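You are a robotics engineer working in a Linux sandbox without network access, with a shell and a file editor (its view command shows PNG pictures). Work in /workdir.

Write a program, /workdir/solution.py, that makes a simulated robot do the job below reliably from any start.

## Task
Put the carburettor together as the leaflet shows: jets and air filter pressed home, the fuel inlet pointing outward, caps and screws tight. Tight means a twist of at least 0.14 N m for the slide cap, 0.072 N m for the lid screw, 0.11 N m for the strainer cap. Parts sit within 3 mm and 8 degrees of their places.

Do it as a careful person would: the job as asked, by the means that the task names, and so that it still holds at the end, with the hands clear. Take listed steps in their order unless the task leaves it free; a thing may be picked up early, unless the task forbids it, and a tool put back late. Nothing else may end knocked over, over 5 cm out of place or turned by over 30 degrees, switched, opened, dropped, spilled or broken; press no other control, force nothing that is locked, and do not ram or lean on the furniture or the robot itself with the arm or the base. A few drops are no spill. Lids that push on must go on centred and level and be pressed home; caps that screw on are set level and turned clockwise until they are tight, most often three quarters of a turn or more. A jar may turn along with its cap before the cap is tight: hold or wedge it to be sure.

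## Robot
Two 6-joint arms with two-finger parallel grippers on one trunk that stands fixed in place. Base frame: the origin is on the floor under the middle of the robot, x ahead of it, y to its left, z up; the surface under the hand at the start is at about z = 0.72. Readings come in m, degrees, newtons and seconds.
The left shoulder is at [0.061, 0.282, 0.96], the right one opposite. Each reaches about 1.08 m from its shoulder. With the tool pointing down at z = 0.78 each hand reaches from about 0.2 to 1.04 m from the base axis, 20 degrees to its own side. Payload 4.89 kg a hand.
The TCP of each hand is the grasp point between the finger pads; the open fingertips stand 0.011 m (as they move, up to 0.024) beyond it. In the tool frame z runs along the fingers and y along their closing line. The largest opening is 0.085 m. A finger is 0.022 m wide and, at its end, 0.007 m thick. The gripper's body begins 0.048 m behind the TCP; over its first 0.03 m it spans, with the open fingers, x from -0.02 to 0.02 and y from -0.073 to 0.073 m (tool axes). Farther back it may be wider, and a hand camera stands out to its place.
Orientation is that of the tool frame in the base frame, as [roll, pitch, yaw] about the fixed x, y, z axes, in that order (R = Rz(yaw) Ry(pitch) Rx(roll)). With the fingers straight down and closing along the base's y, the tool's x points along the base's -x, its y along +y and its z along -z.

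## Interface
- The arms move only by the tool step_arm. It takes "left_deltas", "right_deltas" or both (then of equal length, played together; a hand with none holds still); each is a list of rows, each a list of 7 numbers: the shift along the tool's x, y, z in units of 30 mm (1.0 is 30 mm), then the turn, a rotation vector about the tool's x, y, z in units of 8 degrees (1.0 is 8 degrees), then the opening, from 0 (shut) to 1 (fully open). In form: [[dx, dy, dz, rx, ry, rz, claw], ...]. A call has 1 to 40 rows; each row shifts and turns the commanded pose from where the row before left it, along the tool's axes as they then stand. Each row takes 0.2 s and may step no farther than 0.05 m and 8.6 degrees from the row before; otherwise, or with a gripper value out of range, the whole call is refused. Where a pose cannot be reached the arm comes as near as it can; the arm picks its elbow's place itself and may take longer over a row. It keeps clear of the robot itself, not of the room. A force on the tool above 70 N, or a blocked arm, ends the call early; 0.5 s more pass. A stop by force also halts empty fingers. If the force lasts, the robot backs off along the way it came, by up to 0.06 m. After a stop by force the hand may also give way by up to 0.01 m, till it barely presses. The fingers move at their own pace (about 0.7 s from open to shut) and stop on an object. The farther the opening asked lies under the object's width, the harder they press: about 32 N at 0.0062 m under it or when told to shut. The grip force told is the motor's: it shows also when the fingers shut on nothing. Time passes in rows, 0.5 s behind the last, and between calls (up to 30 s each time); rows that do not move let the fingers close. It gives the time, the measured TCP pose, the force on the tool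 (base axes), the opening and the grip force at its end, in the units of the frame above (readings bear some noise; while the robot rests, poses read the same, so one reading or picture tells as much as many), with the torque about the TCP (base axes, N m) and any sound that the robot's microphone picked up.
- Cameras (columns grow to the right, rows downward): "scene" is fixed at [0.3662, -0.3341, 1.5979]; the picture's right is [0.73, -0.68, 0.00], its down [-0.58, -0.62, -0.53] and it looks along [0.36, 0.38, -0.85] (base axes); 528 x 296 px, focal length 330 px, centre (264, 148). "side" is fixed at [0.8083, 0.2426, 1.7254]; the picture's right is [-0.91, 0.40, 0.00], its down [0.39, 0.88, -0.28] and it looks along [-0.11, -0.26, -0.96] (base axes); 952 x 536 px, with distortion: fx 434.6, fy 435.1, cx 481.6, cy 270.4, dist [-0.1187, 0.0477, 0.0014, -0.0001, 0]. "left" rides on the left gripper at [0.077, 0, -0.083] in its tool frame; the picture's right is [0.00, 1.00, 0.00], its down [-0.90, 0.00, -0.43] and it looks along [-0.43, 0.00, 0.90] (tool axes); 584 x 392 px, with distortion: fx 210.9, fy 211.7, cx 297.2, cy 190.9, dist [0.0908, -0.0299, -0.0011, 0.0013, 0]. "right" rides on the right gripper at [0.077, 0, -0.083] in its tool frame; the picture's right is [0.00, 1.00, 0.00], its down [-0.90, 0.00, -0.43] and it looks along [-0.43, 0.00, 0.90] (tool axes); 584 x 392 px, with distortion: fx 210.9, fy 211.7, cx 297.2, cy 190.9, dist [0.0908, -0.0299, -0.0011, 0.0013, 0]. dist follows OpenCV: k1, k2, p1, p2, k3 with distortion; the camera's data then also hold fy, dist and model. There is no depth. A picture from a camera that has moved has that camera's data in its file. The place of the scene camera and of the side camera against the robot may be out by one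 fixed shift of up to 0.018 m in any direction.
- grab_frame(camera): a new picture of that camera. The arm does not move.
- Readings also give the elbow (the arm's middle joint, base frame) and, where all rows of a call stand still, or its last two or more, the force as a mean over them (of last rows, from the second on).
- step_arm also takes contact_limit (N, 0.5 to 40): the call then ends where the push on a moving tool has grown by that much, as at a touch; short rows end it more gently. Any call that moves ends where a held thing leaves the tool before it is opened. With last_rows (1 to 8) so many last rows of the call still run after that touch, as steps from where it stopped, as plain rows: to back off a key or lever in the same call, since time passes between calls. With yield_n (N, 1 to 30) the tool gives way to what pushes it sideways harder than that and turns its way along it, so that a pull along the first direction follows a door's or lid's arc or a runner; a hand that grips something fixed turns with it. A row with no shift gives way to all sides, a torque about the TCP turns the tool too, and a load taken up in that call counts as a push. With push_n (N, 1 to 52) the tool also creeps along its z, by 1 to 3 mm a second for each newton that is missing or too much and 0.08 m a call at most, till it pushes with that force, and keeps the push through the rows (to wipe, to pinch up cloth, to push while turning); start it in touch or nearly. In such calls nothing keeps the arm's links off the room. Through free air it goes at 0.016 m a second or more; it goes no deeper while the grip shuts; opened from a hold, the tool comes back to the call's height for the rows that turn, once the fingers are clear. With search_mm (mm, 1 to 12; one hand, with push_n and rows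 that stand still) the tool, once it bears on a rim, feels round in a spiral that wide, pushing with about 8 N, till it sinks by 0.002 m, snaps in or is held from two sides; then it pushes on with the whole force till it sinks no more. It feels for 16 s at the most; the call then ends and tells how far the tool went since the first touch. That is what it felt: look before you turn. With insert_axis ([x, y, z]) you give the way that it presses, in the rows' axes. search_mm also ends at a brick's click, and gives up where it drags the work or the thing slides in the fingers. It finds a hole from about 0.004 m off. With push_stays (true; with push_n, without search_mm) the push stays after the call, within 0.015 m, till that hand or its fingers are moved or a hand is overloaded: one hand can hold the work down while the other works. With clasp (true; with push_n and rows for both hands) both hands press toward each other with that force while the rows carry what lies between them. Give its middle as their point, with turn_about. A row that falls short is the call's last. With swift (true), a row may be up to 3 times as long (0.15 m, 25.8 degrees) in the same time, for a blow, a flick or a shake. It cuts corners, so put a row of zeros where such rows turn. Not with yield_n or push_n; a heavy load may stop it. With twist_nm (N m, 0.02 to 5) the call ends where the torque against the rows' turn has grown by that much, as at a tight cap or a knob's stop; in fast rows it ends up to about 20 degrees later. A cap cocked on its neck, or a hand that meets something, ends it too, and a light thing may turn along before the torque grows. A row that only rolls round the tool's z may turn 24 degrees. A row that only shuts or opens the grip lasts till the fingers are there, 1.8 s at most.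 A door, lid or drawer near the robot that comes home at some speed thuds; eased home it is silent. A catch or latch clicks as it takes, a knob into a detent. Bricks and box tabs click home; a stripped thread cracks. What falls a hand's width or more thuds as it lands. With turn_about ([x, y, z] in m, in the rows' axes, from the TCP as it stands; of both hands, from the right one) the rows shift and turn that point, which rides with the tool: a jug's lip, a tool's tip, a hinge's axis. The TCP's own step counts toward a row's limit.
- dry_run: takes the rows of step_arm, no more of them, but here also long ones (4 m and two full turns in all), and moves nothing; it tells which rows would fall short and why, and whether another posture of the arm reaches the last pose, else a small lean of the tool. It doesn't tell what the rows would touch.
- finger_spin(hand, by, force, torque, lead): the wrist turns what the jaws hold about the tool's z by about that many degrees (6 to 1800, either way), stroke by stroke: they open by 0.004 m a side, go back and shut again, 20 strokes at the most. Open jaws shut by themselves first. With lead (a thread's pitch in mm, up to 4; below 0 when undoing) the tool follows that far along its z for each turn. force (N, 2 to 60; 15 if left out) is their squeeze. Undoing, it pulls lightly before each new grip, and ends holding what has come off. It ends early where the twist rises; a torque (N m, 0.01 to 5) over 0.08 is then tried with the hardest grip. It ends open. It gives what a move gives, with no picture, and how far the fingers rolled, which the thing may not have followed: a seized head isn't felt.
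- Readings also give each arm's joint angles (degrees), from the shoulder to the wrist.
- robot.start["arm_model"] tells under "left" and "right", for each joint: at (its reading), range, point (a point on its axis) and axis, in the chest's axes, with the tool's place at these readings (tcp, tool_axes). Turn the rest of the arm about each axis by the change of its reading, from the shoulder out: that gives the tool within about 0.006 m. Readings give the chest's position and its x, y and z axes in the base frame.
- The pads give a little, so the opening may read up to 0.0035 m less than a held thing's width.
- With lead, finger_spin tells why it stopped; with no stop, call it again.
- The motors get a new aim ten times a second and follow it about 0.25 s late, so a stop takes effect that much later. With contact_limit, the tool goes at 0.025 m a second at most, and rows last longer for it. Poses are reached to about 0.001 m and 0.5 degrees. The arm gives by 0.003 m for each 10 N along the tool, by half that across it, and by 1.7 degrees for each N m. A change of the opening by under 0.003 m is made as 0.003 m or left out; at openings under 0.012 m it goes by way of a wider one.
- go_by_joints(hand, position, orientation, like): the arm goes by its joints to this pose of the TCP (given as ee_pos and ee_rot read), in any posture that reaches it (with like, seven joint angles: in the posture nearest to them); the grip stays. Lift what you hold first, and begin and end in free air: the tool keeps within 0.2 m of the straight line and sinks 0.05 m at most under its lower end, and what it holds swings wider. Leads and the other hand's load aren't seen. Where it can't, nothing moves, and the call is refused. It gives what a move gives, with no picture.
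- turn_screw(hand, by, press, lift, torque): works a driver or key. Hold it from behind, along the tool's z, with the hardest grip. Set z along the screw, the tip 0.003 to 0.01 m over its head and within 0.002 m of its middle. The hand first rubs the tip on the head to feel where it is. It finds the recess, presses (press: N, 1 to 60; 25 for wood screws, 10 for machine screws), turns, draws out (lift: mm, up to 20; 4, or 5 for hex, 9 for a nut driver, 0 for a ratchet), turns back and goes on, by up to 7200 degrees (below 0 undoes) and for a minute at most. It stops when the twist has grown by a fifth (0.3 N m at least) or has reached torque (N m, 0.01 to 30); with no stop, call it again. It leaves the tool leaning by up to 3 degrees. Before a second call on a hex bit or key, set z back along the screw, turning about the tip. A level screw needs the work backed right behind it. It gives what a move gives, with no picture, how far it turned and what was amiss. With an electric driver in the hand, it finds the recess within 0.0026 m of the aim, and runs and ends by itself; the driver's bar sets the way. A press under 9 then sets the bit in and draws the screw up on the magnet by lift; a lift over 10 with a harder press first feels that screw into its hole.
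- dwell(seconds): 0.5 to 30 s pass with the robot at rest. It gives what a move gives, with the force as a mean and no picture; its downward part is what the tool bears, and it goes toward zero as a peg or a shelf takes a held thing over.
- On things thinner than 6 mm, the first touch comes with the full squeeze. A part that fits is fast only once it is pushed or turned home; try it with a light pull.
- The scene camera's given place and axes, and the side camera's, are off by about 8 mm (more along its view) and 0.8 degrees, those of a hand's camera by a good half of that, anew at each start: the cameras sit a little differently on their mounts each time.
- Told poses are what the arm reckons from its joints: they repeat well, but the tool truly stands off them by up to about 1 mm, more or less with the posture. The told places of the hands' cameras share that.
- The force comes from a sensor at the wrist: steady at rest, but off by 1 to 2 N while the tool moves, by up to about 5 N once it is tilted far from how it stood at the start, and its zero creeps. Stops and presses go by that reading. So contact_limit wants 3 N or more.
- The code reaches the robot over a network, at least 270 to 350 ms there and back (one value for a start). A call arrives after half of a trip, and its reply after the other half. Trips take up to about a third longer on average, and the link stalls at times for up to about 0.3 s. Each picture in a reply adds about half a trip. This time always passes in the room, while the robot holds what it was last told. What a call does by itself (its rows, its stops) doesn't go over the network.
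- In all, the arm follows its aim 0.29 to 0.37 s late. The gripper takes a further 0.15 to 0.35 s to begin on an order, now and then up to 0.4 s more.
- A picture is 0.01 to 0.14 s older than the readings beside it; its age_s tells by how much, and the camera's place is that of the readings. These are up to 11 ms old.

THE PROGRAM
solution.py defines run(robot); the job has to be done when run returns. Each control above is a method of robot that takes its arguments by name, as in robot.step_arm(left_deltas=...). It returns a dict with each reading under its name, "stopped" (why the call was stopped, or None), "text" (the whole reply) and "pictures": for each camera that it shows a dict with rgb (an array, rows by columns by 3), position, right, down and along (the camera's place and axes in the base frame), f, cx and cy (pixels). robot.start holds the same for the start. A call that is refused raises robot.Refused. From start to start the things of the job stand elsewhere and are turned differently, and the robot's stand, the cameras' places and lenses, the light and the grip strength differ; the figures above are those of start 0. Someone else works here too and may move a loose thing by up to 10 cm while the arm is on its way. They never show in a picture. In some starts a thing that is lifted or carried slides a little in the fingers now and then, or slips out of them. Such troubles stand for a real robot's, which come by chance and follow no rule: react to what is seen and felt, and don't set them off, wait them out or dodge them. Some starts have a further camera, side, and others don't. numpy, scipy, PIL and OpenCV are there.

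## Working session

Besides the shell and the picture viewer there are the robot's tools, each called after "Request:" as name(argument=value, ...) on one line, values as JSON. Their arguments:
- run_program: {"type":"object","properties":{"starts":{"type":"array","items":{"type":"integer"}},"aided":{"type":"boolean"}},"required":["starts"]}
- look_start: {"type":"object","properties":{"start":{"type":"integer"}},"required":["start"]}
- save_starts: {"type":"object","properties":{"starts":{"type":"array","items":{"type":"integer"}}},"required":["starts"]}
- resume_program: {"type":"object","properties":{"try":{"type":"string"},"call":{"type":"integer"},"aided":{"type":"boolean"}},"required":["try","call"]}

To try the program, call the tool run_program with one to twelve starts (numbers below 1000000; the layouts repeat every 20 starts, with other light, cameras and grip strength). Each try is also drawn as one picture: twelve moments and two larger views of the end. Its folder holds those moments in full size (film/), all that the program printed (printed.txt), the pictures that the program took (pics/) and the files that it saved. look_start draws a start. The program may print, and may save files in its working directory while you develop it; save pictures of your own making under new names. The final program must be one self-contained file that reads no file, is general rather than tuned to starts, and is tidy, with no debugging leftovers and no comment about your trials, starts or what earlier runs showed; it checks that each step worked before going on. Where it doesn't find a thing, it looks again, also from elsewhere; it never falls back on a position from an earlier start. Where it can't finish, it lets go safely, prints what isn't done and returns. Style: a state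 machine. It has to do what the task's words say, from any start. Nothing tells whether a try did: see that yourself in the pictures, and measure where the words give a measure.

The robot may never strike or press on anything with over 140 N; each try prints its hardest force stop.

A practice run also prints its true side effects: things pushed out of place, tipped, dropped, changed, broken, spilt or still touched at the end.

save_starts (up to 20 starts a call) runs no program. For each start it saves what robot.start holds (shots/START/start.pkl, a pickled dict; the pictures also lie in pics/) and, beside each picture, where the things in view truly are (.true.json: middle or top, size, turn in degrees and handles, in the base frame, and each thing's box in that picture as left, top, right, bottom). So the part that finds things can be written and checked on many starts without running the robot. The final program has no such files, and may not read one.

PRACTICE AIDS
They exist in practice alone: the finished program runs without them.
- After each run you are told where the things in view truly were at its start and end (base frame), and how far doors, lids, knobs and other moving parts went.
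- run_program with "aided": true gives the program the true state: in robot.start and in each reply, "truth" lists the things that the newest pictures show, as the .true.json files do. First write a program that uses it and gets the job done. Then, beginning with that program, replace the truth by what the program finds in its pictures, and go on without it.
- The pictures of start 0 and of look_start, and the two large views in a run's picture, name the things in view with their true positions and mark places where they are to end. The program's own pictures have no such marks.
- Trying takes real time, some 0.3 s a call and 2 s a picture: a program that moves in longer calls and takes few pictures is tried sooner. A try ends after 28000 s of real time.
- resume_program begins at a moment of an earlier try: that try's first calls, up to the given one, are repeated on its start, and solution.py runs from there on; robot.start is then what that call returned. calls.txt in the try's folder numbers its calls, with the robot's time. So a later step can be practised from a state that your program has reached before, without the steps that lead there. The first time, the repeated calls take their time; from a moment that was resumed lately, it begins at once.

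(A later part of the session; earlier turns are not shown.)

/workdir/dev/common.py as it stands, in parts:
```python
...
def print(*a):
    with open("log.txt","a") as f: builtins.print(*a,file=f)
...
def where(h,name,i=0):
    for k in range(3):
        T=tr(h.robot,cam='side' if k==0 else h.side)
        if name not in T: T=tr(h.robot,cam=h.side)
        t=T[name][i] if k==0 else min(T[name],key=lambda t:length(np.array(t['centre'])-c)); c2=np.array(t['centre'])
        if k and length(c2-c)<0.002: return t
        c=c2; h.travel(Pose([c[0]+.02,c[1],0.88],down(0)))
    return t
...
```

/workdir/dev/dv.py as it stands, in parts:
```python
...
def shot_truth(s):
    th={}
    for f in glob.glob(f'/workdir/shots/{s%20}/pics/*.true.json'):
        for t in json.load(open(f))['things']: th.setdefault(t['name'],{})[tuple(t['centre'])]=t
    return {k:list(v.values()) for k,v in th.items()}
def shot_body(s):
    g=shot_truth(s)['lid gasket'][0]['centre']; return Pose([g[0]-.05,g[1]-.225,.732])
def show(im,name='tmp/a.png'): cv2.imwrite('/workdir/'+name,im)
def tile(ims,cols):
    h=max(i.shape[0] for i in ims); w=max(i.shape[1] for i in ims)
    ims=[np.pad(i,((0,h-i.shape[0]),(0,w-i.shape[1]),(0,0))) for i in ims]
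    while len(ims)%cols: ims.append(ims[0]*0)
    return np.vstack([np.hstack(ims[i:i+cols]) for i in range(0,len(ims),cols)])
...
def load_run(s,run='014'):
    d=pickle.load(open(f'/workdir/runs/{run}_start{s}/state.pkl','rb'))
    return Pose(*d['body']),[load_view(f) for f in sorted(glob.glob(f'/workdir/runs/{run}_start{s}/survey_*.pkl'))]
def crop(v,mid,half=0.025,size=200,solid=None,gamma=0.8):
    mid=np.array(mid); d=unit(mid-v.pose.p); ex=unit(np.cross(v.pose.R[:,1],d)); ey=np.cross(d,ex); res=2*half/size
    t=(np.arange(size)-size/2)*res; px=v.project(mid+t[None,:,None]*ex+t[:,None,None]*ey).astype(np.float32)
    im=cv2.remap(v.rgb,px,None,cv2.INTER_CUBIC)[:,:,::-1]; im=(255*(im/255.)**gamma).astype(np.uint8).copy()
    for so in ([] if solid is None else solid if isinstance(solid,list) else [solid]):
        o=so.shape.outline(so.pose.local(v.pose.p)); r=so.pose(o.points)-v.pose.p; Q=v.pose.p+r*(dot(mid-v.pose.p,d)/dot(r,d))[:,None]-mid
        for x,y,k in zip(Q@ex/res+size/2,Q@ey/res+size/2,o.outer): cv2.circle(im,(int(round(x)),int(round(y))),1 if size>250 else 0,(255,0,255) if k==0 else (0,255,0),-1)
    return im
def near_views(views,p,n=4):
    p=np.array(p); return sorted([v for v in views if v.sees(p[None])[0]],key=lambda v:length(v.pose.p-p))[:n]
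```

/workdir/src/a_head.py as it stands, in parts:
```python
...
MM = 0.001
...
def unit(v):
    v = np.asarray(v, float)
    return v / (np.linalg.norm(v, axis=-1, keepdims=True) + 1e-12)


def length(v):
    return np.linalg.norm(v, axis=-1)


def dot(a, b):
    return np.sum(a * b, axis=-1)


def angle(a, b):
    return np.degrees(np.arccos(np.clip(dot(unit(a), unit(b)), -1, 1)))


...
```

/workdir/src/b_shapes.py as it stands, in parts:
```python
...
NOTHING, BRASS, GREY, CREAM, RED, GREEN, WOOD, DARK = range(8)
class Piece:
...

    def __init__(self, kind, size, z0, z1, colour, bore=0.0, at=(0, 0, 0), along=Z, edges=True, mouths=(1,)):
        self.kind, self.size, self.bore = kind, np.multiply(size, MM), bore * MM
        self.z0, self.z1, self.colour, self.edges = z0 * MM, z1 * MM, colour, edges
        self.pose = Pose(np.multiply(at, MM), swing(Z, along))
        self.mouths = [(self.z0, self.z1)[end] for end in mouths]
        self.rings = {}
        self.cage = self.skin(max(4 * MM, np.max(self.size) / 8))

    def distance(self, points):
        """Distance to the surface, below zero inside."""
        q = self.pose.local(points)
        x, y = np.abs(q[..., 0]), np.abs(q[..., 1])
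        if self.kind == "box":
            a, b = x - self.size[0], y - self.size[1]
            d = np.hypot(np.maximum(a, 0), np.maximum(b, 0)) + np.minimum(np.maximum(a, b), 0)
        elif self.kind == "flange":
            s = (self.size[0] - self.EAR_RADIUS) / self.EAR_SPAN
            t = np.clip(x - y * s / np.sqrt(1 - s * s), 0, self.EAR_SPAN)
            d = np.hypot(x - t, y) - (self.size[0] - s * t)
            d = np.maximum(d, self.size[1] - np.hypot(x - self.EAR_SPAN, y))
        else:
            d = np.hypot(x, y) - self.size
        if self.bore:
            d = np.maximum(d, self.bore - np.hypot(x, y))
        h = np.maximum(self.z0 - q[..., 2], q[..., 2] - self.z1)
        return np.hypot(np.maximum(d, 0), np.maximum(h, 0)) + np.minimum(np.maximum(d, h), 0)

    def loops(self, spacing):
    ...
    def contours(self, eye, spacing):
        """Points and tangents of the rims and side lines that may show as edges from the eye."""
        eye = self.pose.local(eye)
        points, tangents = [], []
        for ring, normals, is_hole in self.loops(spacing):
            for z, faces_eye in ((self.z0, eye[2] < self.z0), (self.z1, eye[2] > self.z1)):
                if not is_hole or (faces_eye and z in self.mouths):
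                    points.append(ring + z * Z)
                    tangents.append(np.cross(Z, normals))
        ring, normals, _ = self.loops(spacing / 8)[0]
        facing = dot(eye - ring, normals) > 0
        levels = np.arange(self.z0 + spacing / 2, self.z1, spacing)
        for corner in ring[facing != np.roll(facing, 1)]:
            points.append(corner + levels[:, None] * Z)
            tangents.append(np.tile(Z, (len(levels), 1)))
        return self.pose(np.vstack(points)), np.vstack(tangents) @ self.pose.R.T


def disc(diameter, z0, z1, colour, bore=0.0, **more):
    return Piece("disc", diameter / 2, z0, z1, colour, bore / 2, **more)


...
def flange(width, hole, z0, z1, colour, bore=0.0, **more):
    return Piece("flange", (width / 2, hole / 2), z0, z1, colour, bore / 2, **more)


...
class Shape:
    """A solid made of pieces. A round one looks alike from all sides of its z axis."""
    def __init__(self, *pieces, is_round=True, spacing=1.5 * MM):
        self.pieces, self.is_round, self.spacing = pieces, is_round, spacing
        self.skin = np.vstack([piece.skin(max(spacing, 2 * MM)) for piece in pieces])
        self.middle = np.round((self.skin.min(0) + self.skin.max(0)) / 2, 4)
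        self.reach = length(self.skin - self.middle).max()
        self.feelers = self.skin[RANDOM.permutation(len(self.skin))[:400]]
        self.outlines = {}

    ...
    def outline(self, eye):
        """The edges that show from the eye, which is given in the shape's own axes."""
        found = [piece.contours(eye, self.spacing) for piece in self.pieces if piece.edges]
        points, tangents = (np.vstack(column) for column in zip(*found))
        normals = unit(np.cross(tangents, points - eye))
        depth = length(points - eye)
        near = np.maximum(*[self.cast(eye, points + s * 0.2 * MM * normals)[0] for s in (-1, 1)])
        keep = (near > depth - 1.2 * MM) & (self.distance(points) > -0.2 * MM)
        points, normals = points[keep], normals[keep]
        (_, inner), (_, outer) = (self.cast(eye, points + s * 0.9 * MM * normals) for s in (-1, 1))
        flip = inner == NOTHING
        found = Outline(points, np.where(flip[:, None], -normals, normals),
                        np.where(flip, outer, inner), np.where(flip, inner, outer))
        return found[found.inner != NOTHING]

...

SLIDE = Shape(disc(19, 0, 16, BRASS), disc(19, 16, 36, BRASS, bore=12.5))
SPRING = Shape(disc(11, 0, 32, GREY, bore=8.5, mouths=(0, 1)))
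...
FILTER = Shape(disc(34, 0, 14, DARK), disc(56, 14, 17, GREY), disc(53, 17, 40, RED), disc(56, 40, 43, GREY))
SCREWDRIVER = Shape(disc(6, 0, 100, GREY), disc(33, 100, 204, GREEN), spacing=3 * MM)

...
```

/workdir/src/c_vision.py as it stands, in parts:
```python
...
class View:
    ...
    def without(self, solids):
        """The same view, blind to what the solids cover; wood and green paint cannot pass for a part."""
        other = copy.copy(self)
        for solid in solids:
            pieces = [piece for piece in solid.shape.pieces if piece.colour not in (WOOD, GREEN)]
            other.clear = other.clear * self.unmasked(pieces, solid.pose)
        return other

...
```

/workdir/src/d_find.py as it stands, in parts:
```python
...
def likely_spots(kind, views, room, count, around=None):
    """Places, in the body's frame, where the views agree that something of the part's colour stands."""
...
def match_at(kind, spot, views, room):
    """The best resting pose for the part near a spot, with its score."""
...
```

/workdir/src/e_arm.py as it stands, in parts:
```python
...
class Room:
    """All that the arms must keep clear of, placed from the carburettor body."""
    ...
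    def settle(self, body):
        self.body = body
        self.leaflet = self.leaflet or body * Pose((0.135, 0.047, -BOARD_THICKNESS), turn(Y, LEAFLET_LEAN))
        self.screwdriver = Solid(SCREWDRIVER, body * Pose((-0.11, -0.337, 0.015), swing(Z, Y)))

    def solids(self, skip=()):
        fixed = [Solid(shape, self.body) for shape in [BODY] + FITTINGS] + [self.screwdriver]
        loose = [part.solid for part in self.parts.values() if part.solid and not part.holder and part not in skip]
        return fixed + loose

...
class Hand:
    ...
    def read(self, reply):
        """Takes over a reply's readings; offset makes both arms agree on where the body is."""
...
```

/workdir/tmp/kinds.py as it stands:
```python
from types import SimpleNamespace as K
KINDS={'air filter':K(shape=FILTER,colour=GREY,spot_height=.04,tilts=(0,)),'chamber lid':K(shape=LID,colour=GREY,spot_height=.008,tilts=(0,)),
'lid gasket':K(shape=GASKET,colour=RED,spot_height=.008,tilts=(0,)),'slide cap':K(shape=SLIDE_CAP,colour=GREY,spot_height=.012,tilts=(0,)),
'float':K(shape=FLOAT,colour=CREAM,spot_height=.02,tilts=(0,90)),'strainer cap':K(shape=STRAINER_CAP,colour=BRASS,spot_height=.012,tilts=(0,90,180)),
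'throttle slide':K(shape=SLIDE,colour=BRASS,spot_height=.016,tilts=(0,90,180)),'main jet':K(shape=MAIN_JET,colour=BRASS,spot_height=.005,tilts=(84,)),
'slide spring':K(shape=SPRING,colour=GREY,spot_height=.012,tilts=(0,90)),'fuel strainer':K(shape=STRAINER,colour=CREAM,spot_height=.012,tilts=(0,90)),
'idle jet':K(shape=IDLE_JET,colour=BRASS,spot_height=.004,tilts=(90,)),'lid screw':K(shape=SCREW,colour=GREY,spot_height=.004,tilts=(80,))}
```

View /workdir/tmp/a.png

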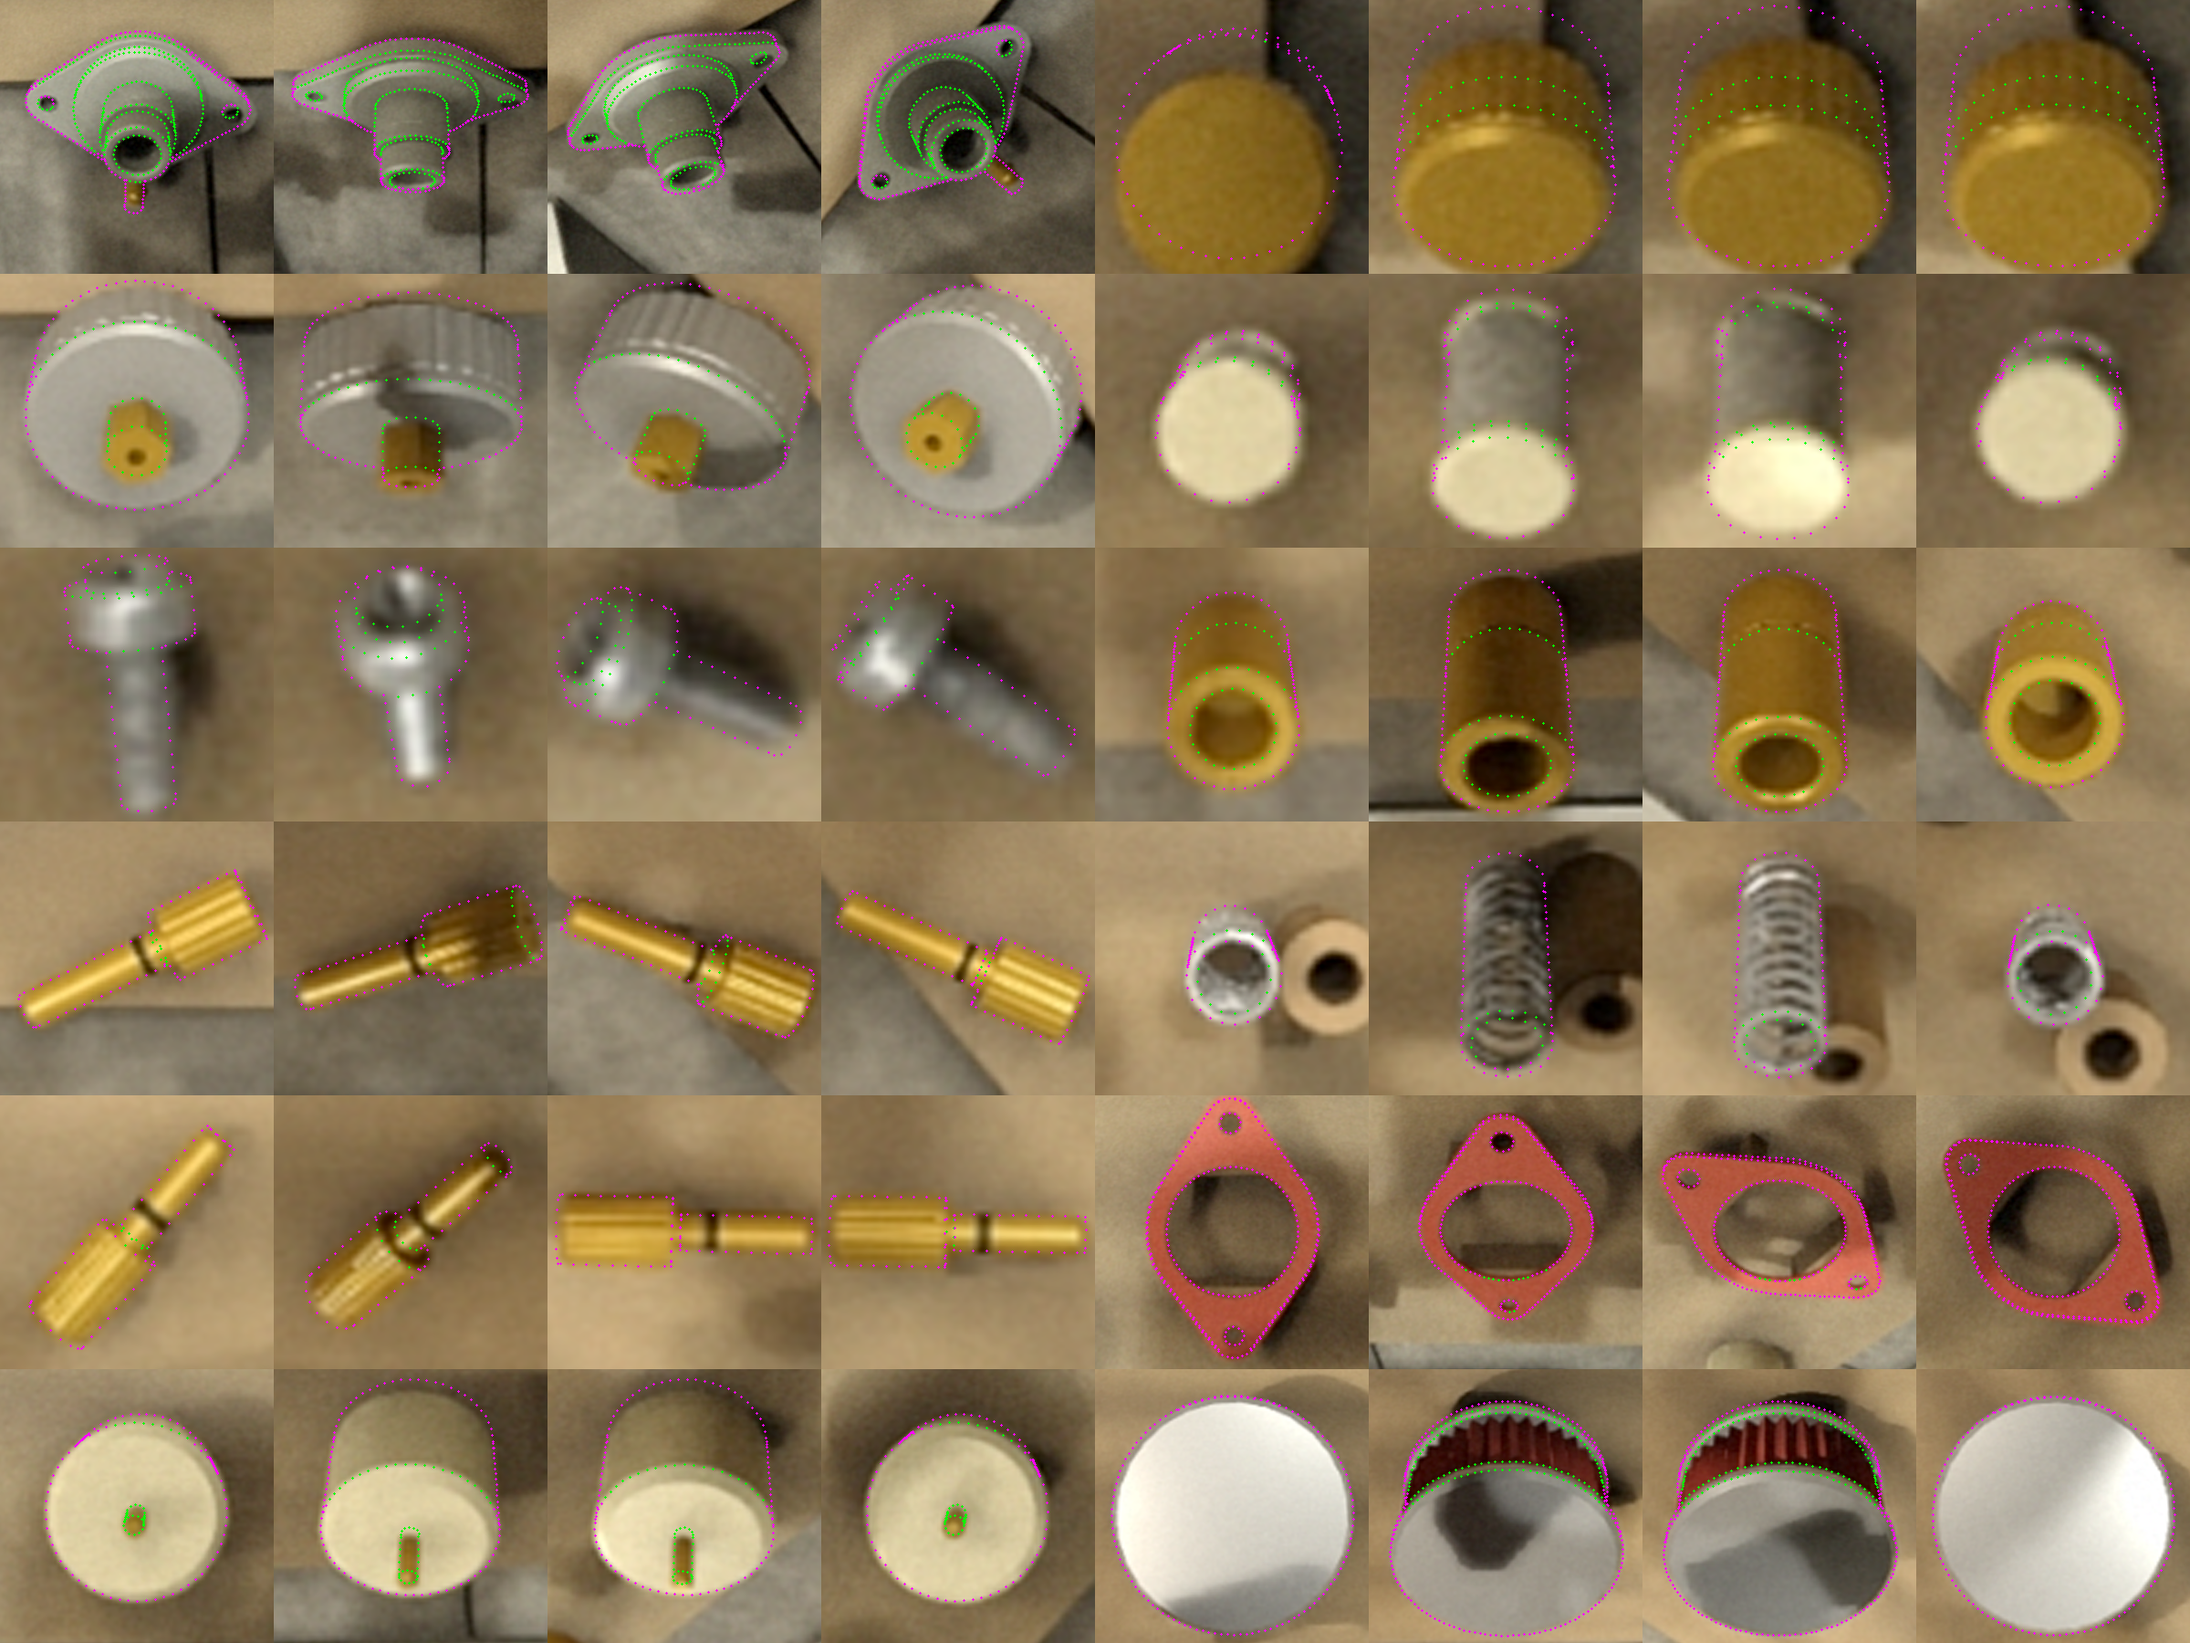

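```bash
cd /workdir; python3 - <<'E'
s=open('src/b_shapes.py').read()
s=s.replace('''    def __init__(self, kind, size, z0, z1, colour, bore=0.0, at=(0, 0, 0), along=Z, edges=True, mouths=(1,)):
        self.kind, self.size, self.bore = kind, np.multiply(size, MM), bore * MM
''','''    def __init__(self, kind, size, z0, z1, colour, bore=0.0, at=(0, 0, 0), along=Z, edges=True, mouths=(1,),
                 bore_span=(-999, 999), bevel=0.0):
        self.kind, self.size, self.bevel = kind, np.multiply(size, MM), bevel * MM
        self.bore, self.bore_span = bore * MM, np.multiply(bore_span, MM)
''')
s=s.replace('''        if self.bore:
            d = np.maximum(d, self.bore - np.hypot(x, y))
        h = np.maximum(self.z0 - q[..., 2], q[..., 2] - self.z1)
        return np.hypot(np.maximum(d, 0), np.maximum(h, 0)) + np.minimum(np.maximum(d, h), 0)
''','''        z = q[..., 2]
        d, h = d + self.bevel, np.maximum(self.z0 - z, z - self.z1) + self.bevel
        d = np.hypot(np.maximum(d, 0), np.maximum(h, 0)) + np.minimum(np.maximum(d, h), 0) - self.bevel
        if self.bore:
            low, high = self.bore_span
            d = np.maximum(d, np.minimum(self.bore - np.hypot(x, y), np.minimum(z - low, high - z)))
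        return d
''')
s=s.replace('''            for z, faces_eye in ((self.z0, eye[2] < self.z0), (self.z1, eye[2] > self.z1)):
                if not is_hole or (faces_eye and z in self.mouths):
                    points.append(ring + z * Z)
                    tangents.append(np.cross(Z, normals))
''','''            for z, outward in ((self.z0, -Z), (self.z1, Z)):
                sight = eye - ring - z * Z
                endwise, sideways = dot(sight, outward)[:, None], dot(sight, normals)[:, None]
                grazed = np.where(endwise * sideways < 0, abs(endwise) * normals + abs(sideways) * outward,
                                  normals + outward)
                if not is_hole or (endwise[0] > 0 and z in self.mouths):
                    points.append(ring + z * Z + (0 if is_hole else self.bevel) * (unit(grazed) - normals - outward))
                    tangents.append(np.cross(Z, normals))
''')
s=s.replace("levels = np.arange(self.z0 + spacing / 2, self.z1, spacing)","levels = np.arange(self.z0 + self.bevel + spacing / 2, self.z1 - self.bevel, spacing)")
s=s.replace('''        points, normals = points[keep], normals[keep]
''','''        points, normals, silhouette = points[keep], normals[keep], np.isinf(near[keep])
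''')
s=s.replace("return found[found.inner != NOTHING]","return found[(found.inner != NOTHING) & (silhouette | (found.outer != NOTHING))]")
a=s.index("SLIDE = Shape"); b=s.index("SCREWDRIVER = Shape")
s=s[:a]+'''SLIDE = Shape(disc(19, 0, 36, BRASS, bore=12.2, bore_span=(14, 99), bevel=1))
SPRING = Shape(disc(11, 0, 32, GREY, bore=8.5, mouths=(0, 1), bevel=0.5))
SLIDE_CAP = Shape(disc(34, 0, 13.5, GREY, bore=25, bore_span=(-1, 11), mouths=(0,), bevel=1.5),
                  disc(8.8, 13.5, 22, BRASS))
MAIN_JET = Shape(disc(5.3, 0, 23, BRASS, bevel=1), disc(11, 23, 37, BRASS, bevel=1))
IDLE_JET = Shape(disc(4, 0, 16, BRASS, bevel=0.7), disc(8, 16, 29, BRASS, bevel=0.7))
FLOAT = Shape(disc(30, 0, 25, CREAM, bevel=2), disc(3, 25, 34, BRASS))
GASKET = Shape(flange(48, 5.5, 0, 1.5, RED, bore=36.5), is_round=False)
LID = Shape(flange(48, 5, 0, 4, GREY), disc(41, 1, 9, GREY, bevel=2), disc(22, 9, 23, GREY),
            disc(18, 23, 32, GREY, bore=13), disc(6, 11, 32, BRASS, at=(0, 0, 16), along=Y, bevel=1), is_round=False)
SCREW = Shape(disc(4, 0, 13, GREY, bevel=0.5), disc(9, 12.5, 15.5, GREY), disc(8.6, 12.6, 17.6, GREY, bevel=2.3),
              spacing=MM)
STRAINER = Shape(disc(12, 0, 2, CREAM, bevel=0.4), disc(11, 2, 18, GREY), disc(12, 18, 20, CREAM, bevel=0.4))
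STRAINER_CAP = Shape(disc(26, 0, 19, BRASS, bore=19, bore_span=(-1, 16), mouths=(0,), bevel=1.3))
FILTER = Shape(disc(34, 0, 14, DARK), disc(56, 14, 17, GREY, bevel=0.7), disc(53, 17, 40, RED),
               disc(56, 40, 43, GREY, bevel=0.7))
'''+s[b:]
open('src/b_shapes.py','w').write(s)
E
cat > tmp/t.py <<'E'
exec(open('dev/dv.py').read()); exec(open('tmp/kinds.py').read())
ims=[]
for s in map(int,sys.argv[1:]):
    B,V=load_run(s); T=shot_truth(s); room=Room(); room.settle(B); off=B.p-shot_body(s).p
    W=[v.without(room.solids()) for v in V]; t=time.time(); line=[]
    for n,k in list(KINDS.items())+[('lid screw',KINDS['lid screw'])]:
        sp=likely_spots(k,W,room,8)
        M=[match_at(k,p,W,room) for p in sp]; sc=np.array([m[0] for m in M]); so=M[sc.argmax()][1]
        tt=min(T[n],key=lambda t:length(t['centre']-so.middle)); err=length(so.middle-off-tt['centre'])*1e3
        other=max([m[0] for m in M if m[1] and min(length(m[1].middle-u['centre']) for u in T[n])>0.02],default=0)
        da=abs(angle(so.pose.axis,Z)-tt['tilt'])
        if n in('slide spring','fuel strainer'): da=min(da,abs(180-angle(so.pose.axis,Z)-tt['tilt']))
        line.append(f"{n[-9:]} {sc.max():.2f}/{other:.2f}#{sc.argmax()}"+(f' BAD {err:.0f}mm {da:.0f}deg' if err>2.5 or da>8 else ''))
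        W=[v.without([so]) for v in W]
        ims+=[crop(v,so.middle,k.shape.reach*1.3,140,so) for v in near_views(V,so.middle,1)]
    print(s,round(time.time()-t),' | '.join(line),flush=True)
show(tile(ims,13),f'tmp/a{sys.argv[1]}.png')
E
(OMP_NUM_THREADS=1 python3 tmp/t.py 1 3 4 & OMP_NUM_THREADS=1 python3 tmp/t.py 10 12 17; wait)
```

```text
10 29 ir filter 0.38/0.20#5 | amber lid 0.27/0.20#1 | id gasket 0.86/0.00#0 | slide cap 0.53/-0.02#0 | float 0.24/0.17#1 | ainer cap 0.45/0.18#0 BAD 1mm 180deg | tle slide 0.45/0.02#0 | main jet 0.30/0.12#0 | de spring 0.18/0.14#3 BAD 1mm 8deg |  strainer 0.36/0.14#3 | idle jet 0.24/0.08#0 | lid screw 0.27/0.10#0 | lid screw 0.18/0.10#0
1 29 ir filter 0.46/0.17#0 | amber lid 0.36/0.12#1 | id gasket 0.88/-0.03#0 | slide cap 0.59/0.10#0 | float 0.29/0.09#0 | ainer cap 0.51/0.22#0 BAD 1mm 180deg | tle slide 0.47/0.06#0 | main jet 0.31/0.14#0 | de spring 0.41/0.25#0 |  strainer 0.28/0.28#4 BAD 119mm 81deg | idle jet 0.28/-0.02#0 | lid screw 0.34/0.34#7 BAD 368mm 0deg | lid screw 0.30/0.13#1
3 23 ir filter 0.53/0.29#4 | amber lid 0.35/0.05#1 BAD 3mm 6deg | id gasket 0.93/-0.04#0 | slide cap 0.63/0.10#0 | float 0.31/0.14#0 | ainer cap 0.47/0.20#0 BAD 1mm 180deg | tle slide 0.45/0.06#0 | main jet 0.32/0.09#0 | de spring 0.28/0.17#1 |  strainer 0.24/0.15#0 | idle jet 0.11/0.02#0 BAD 3mm 0deg | lid screw 0.26/0.15#1 | lid screw 0.23/0.15#0
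12 24 ir filter 0.49/0.28#5 | amber lid 0.57/0.14#0 | id gasket 0.90/-0.06#1 | slide cap 0.61/0.10#0 | float 0.29/0.19#0 | ainer cap 0.57/0.17#0 BAD 1mm 180deg | tle slide 0.46/0.05#0 | main jet 0.31/0.11#0 | de spring 0.41/0.23#0 |  strainer 0.40/0.25#0 | idle jet 0.26/0.02#0 | lid screw 0.29/0.15#0 | lid screw 0.23/0.15#0
4 22 ir filter 0.38/0.13#3 | amber lid 0.19/0.04#0 | id gasket 0.82/-0.07#0 | slide cap 0.37/0.05#1 | float 0.18/0.09#0 | ainer cap 0.45/0.21#0 BAD 1mm 178deg | tle slide 0.42/0.08#0 | main jet 0.28/0.10#0 | de spring 0.39/0.08#0 |  strainer 0.25/0.19#0 | idle jet 0.24/0.02#0 | lid screw 0.20/0.08#0 | lid screw 0.19/0.08#0
17 23 ir filter 0.49/0.11#0 | amber lid 0.30/0.08#1 | id gasket 0.86/-0.05#1 | slide cap 0.56/0.02#0 | float 0.28/0.11#0 | ainer cap 0.40/0.17#1 | tle slide 0.46/0.09#0 | main jet 0.26/0.12#0 | de spring 0.30/0.18#1 |  strainer 0.48/0.14#0 | idle jet 0.24/-0.02#0 | lid screw 0.27/0.06#0 | lid screw 0.23/0.06#0
```

```bash
cd /workdir && ls && wc -l src/* dev/* && ls runs
```

```text
dev
pics
runs
shots
solution.py
src
start0
summ.py
tmp
   97 src/a_head.py
  245 src/b_shapes.py
  269 src/c_vision.py
  150 src/d_find.py
  276 src/e_arm.py
   47 dev/ba.py
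   43 dev/base0.py
   60 dev/base1.py
   26 dev/cam.py
   95 dev/common.py
   34 dev/dv.py
   28 dev/e1.py
    2 dev/e2.py
   20 dev/e3.py
   11 dev/e4.py
    7 dev/e5.py
   17 dev/e6.py
    2 dev/mk.sh
   18 dev/ov.py
   28 dev/rect.py
   14 dev/sheet.py
 1489 total
002_start4
003_start7
004_start7
005_start4
006_start0
007_start0
008_start7
009_start7
010_start7
011_start7
012_start7
013_start7
014_start1
014_start10
014_start12
014_start17
014_start3
014_start4
```

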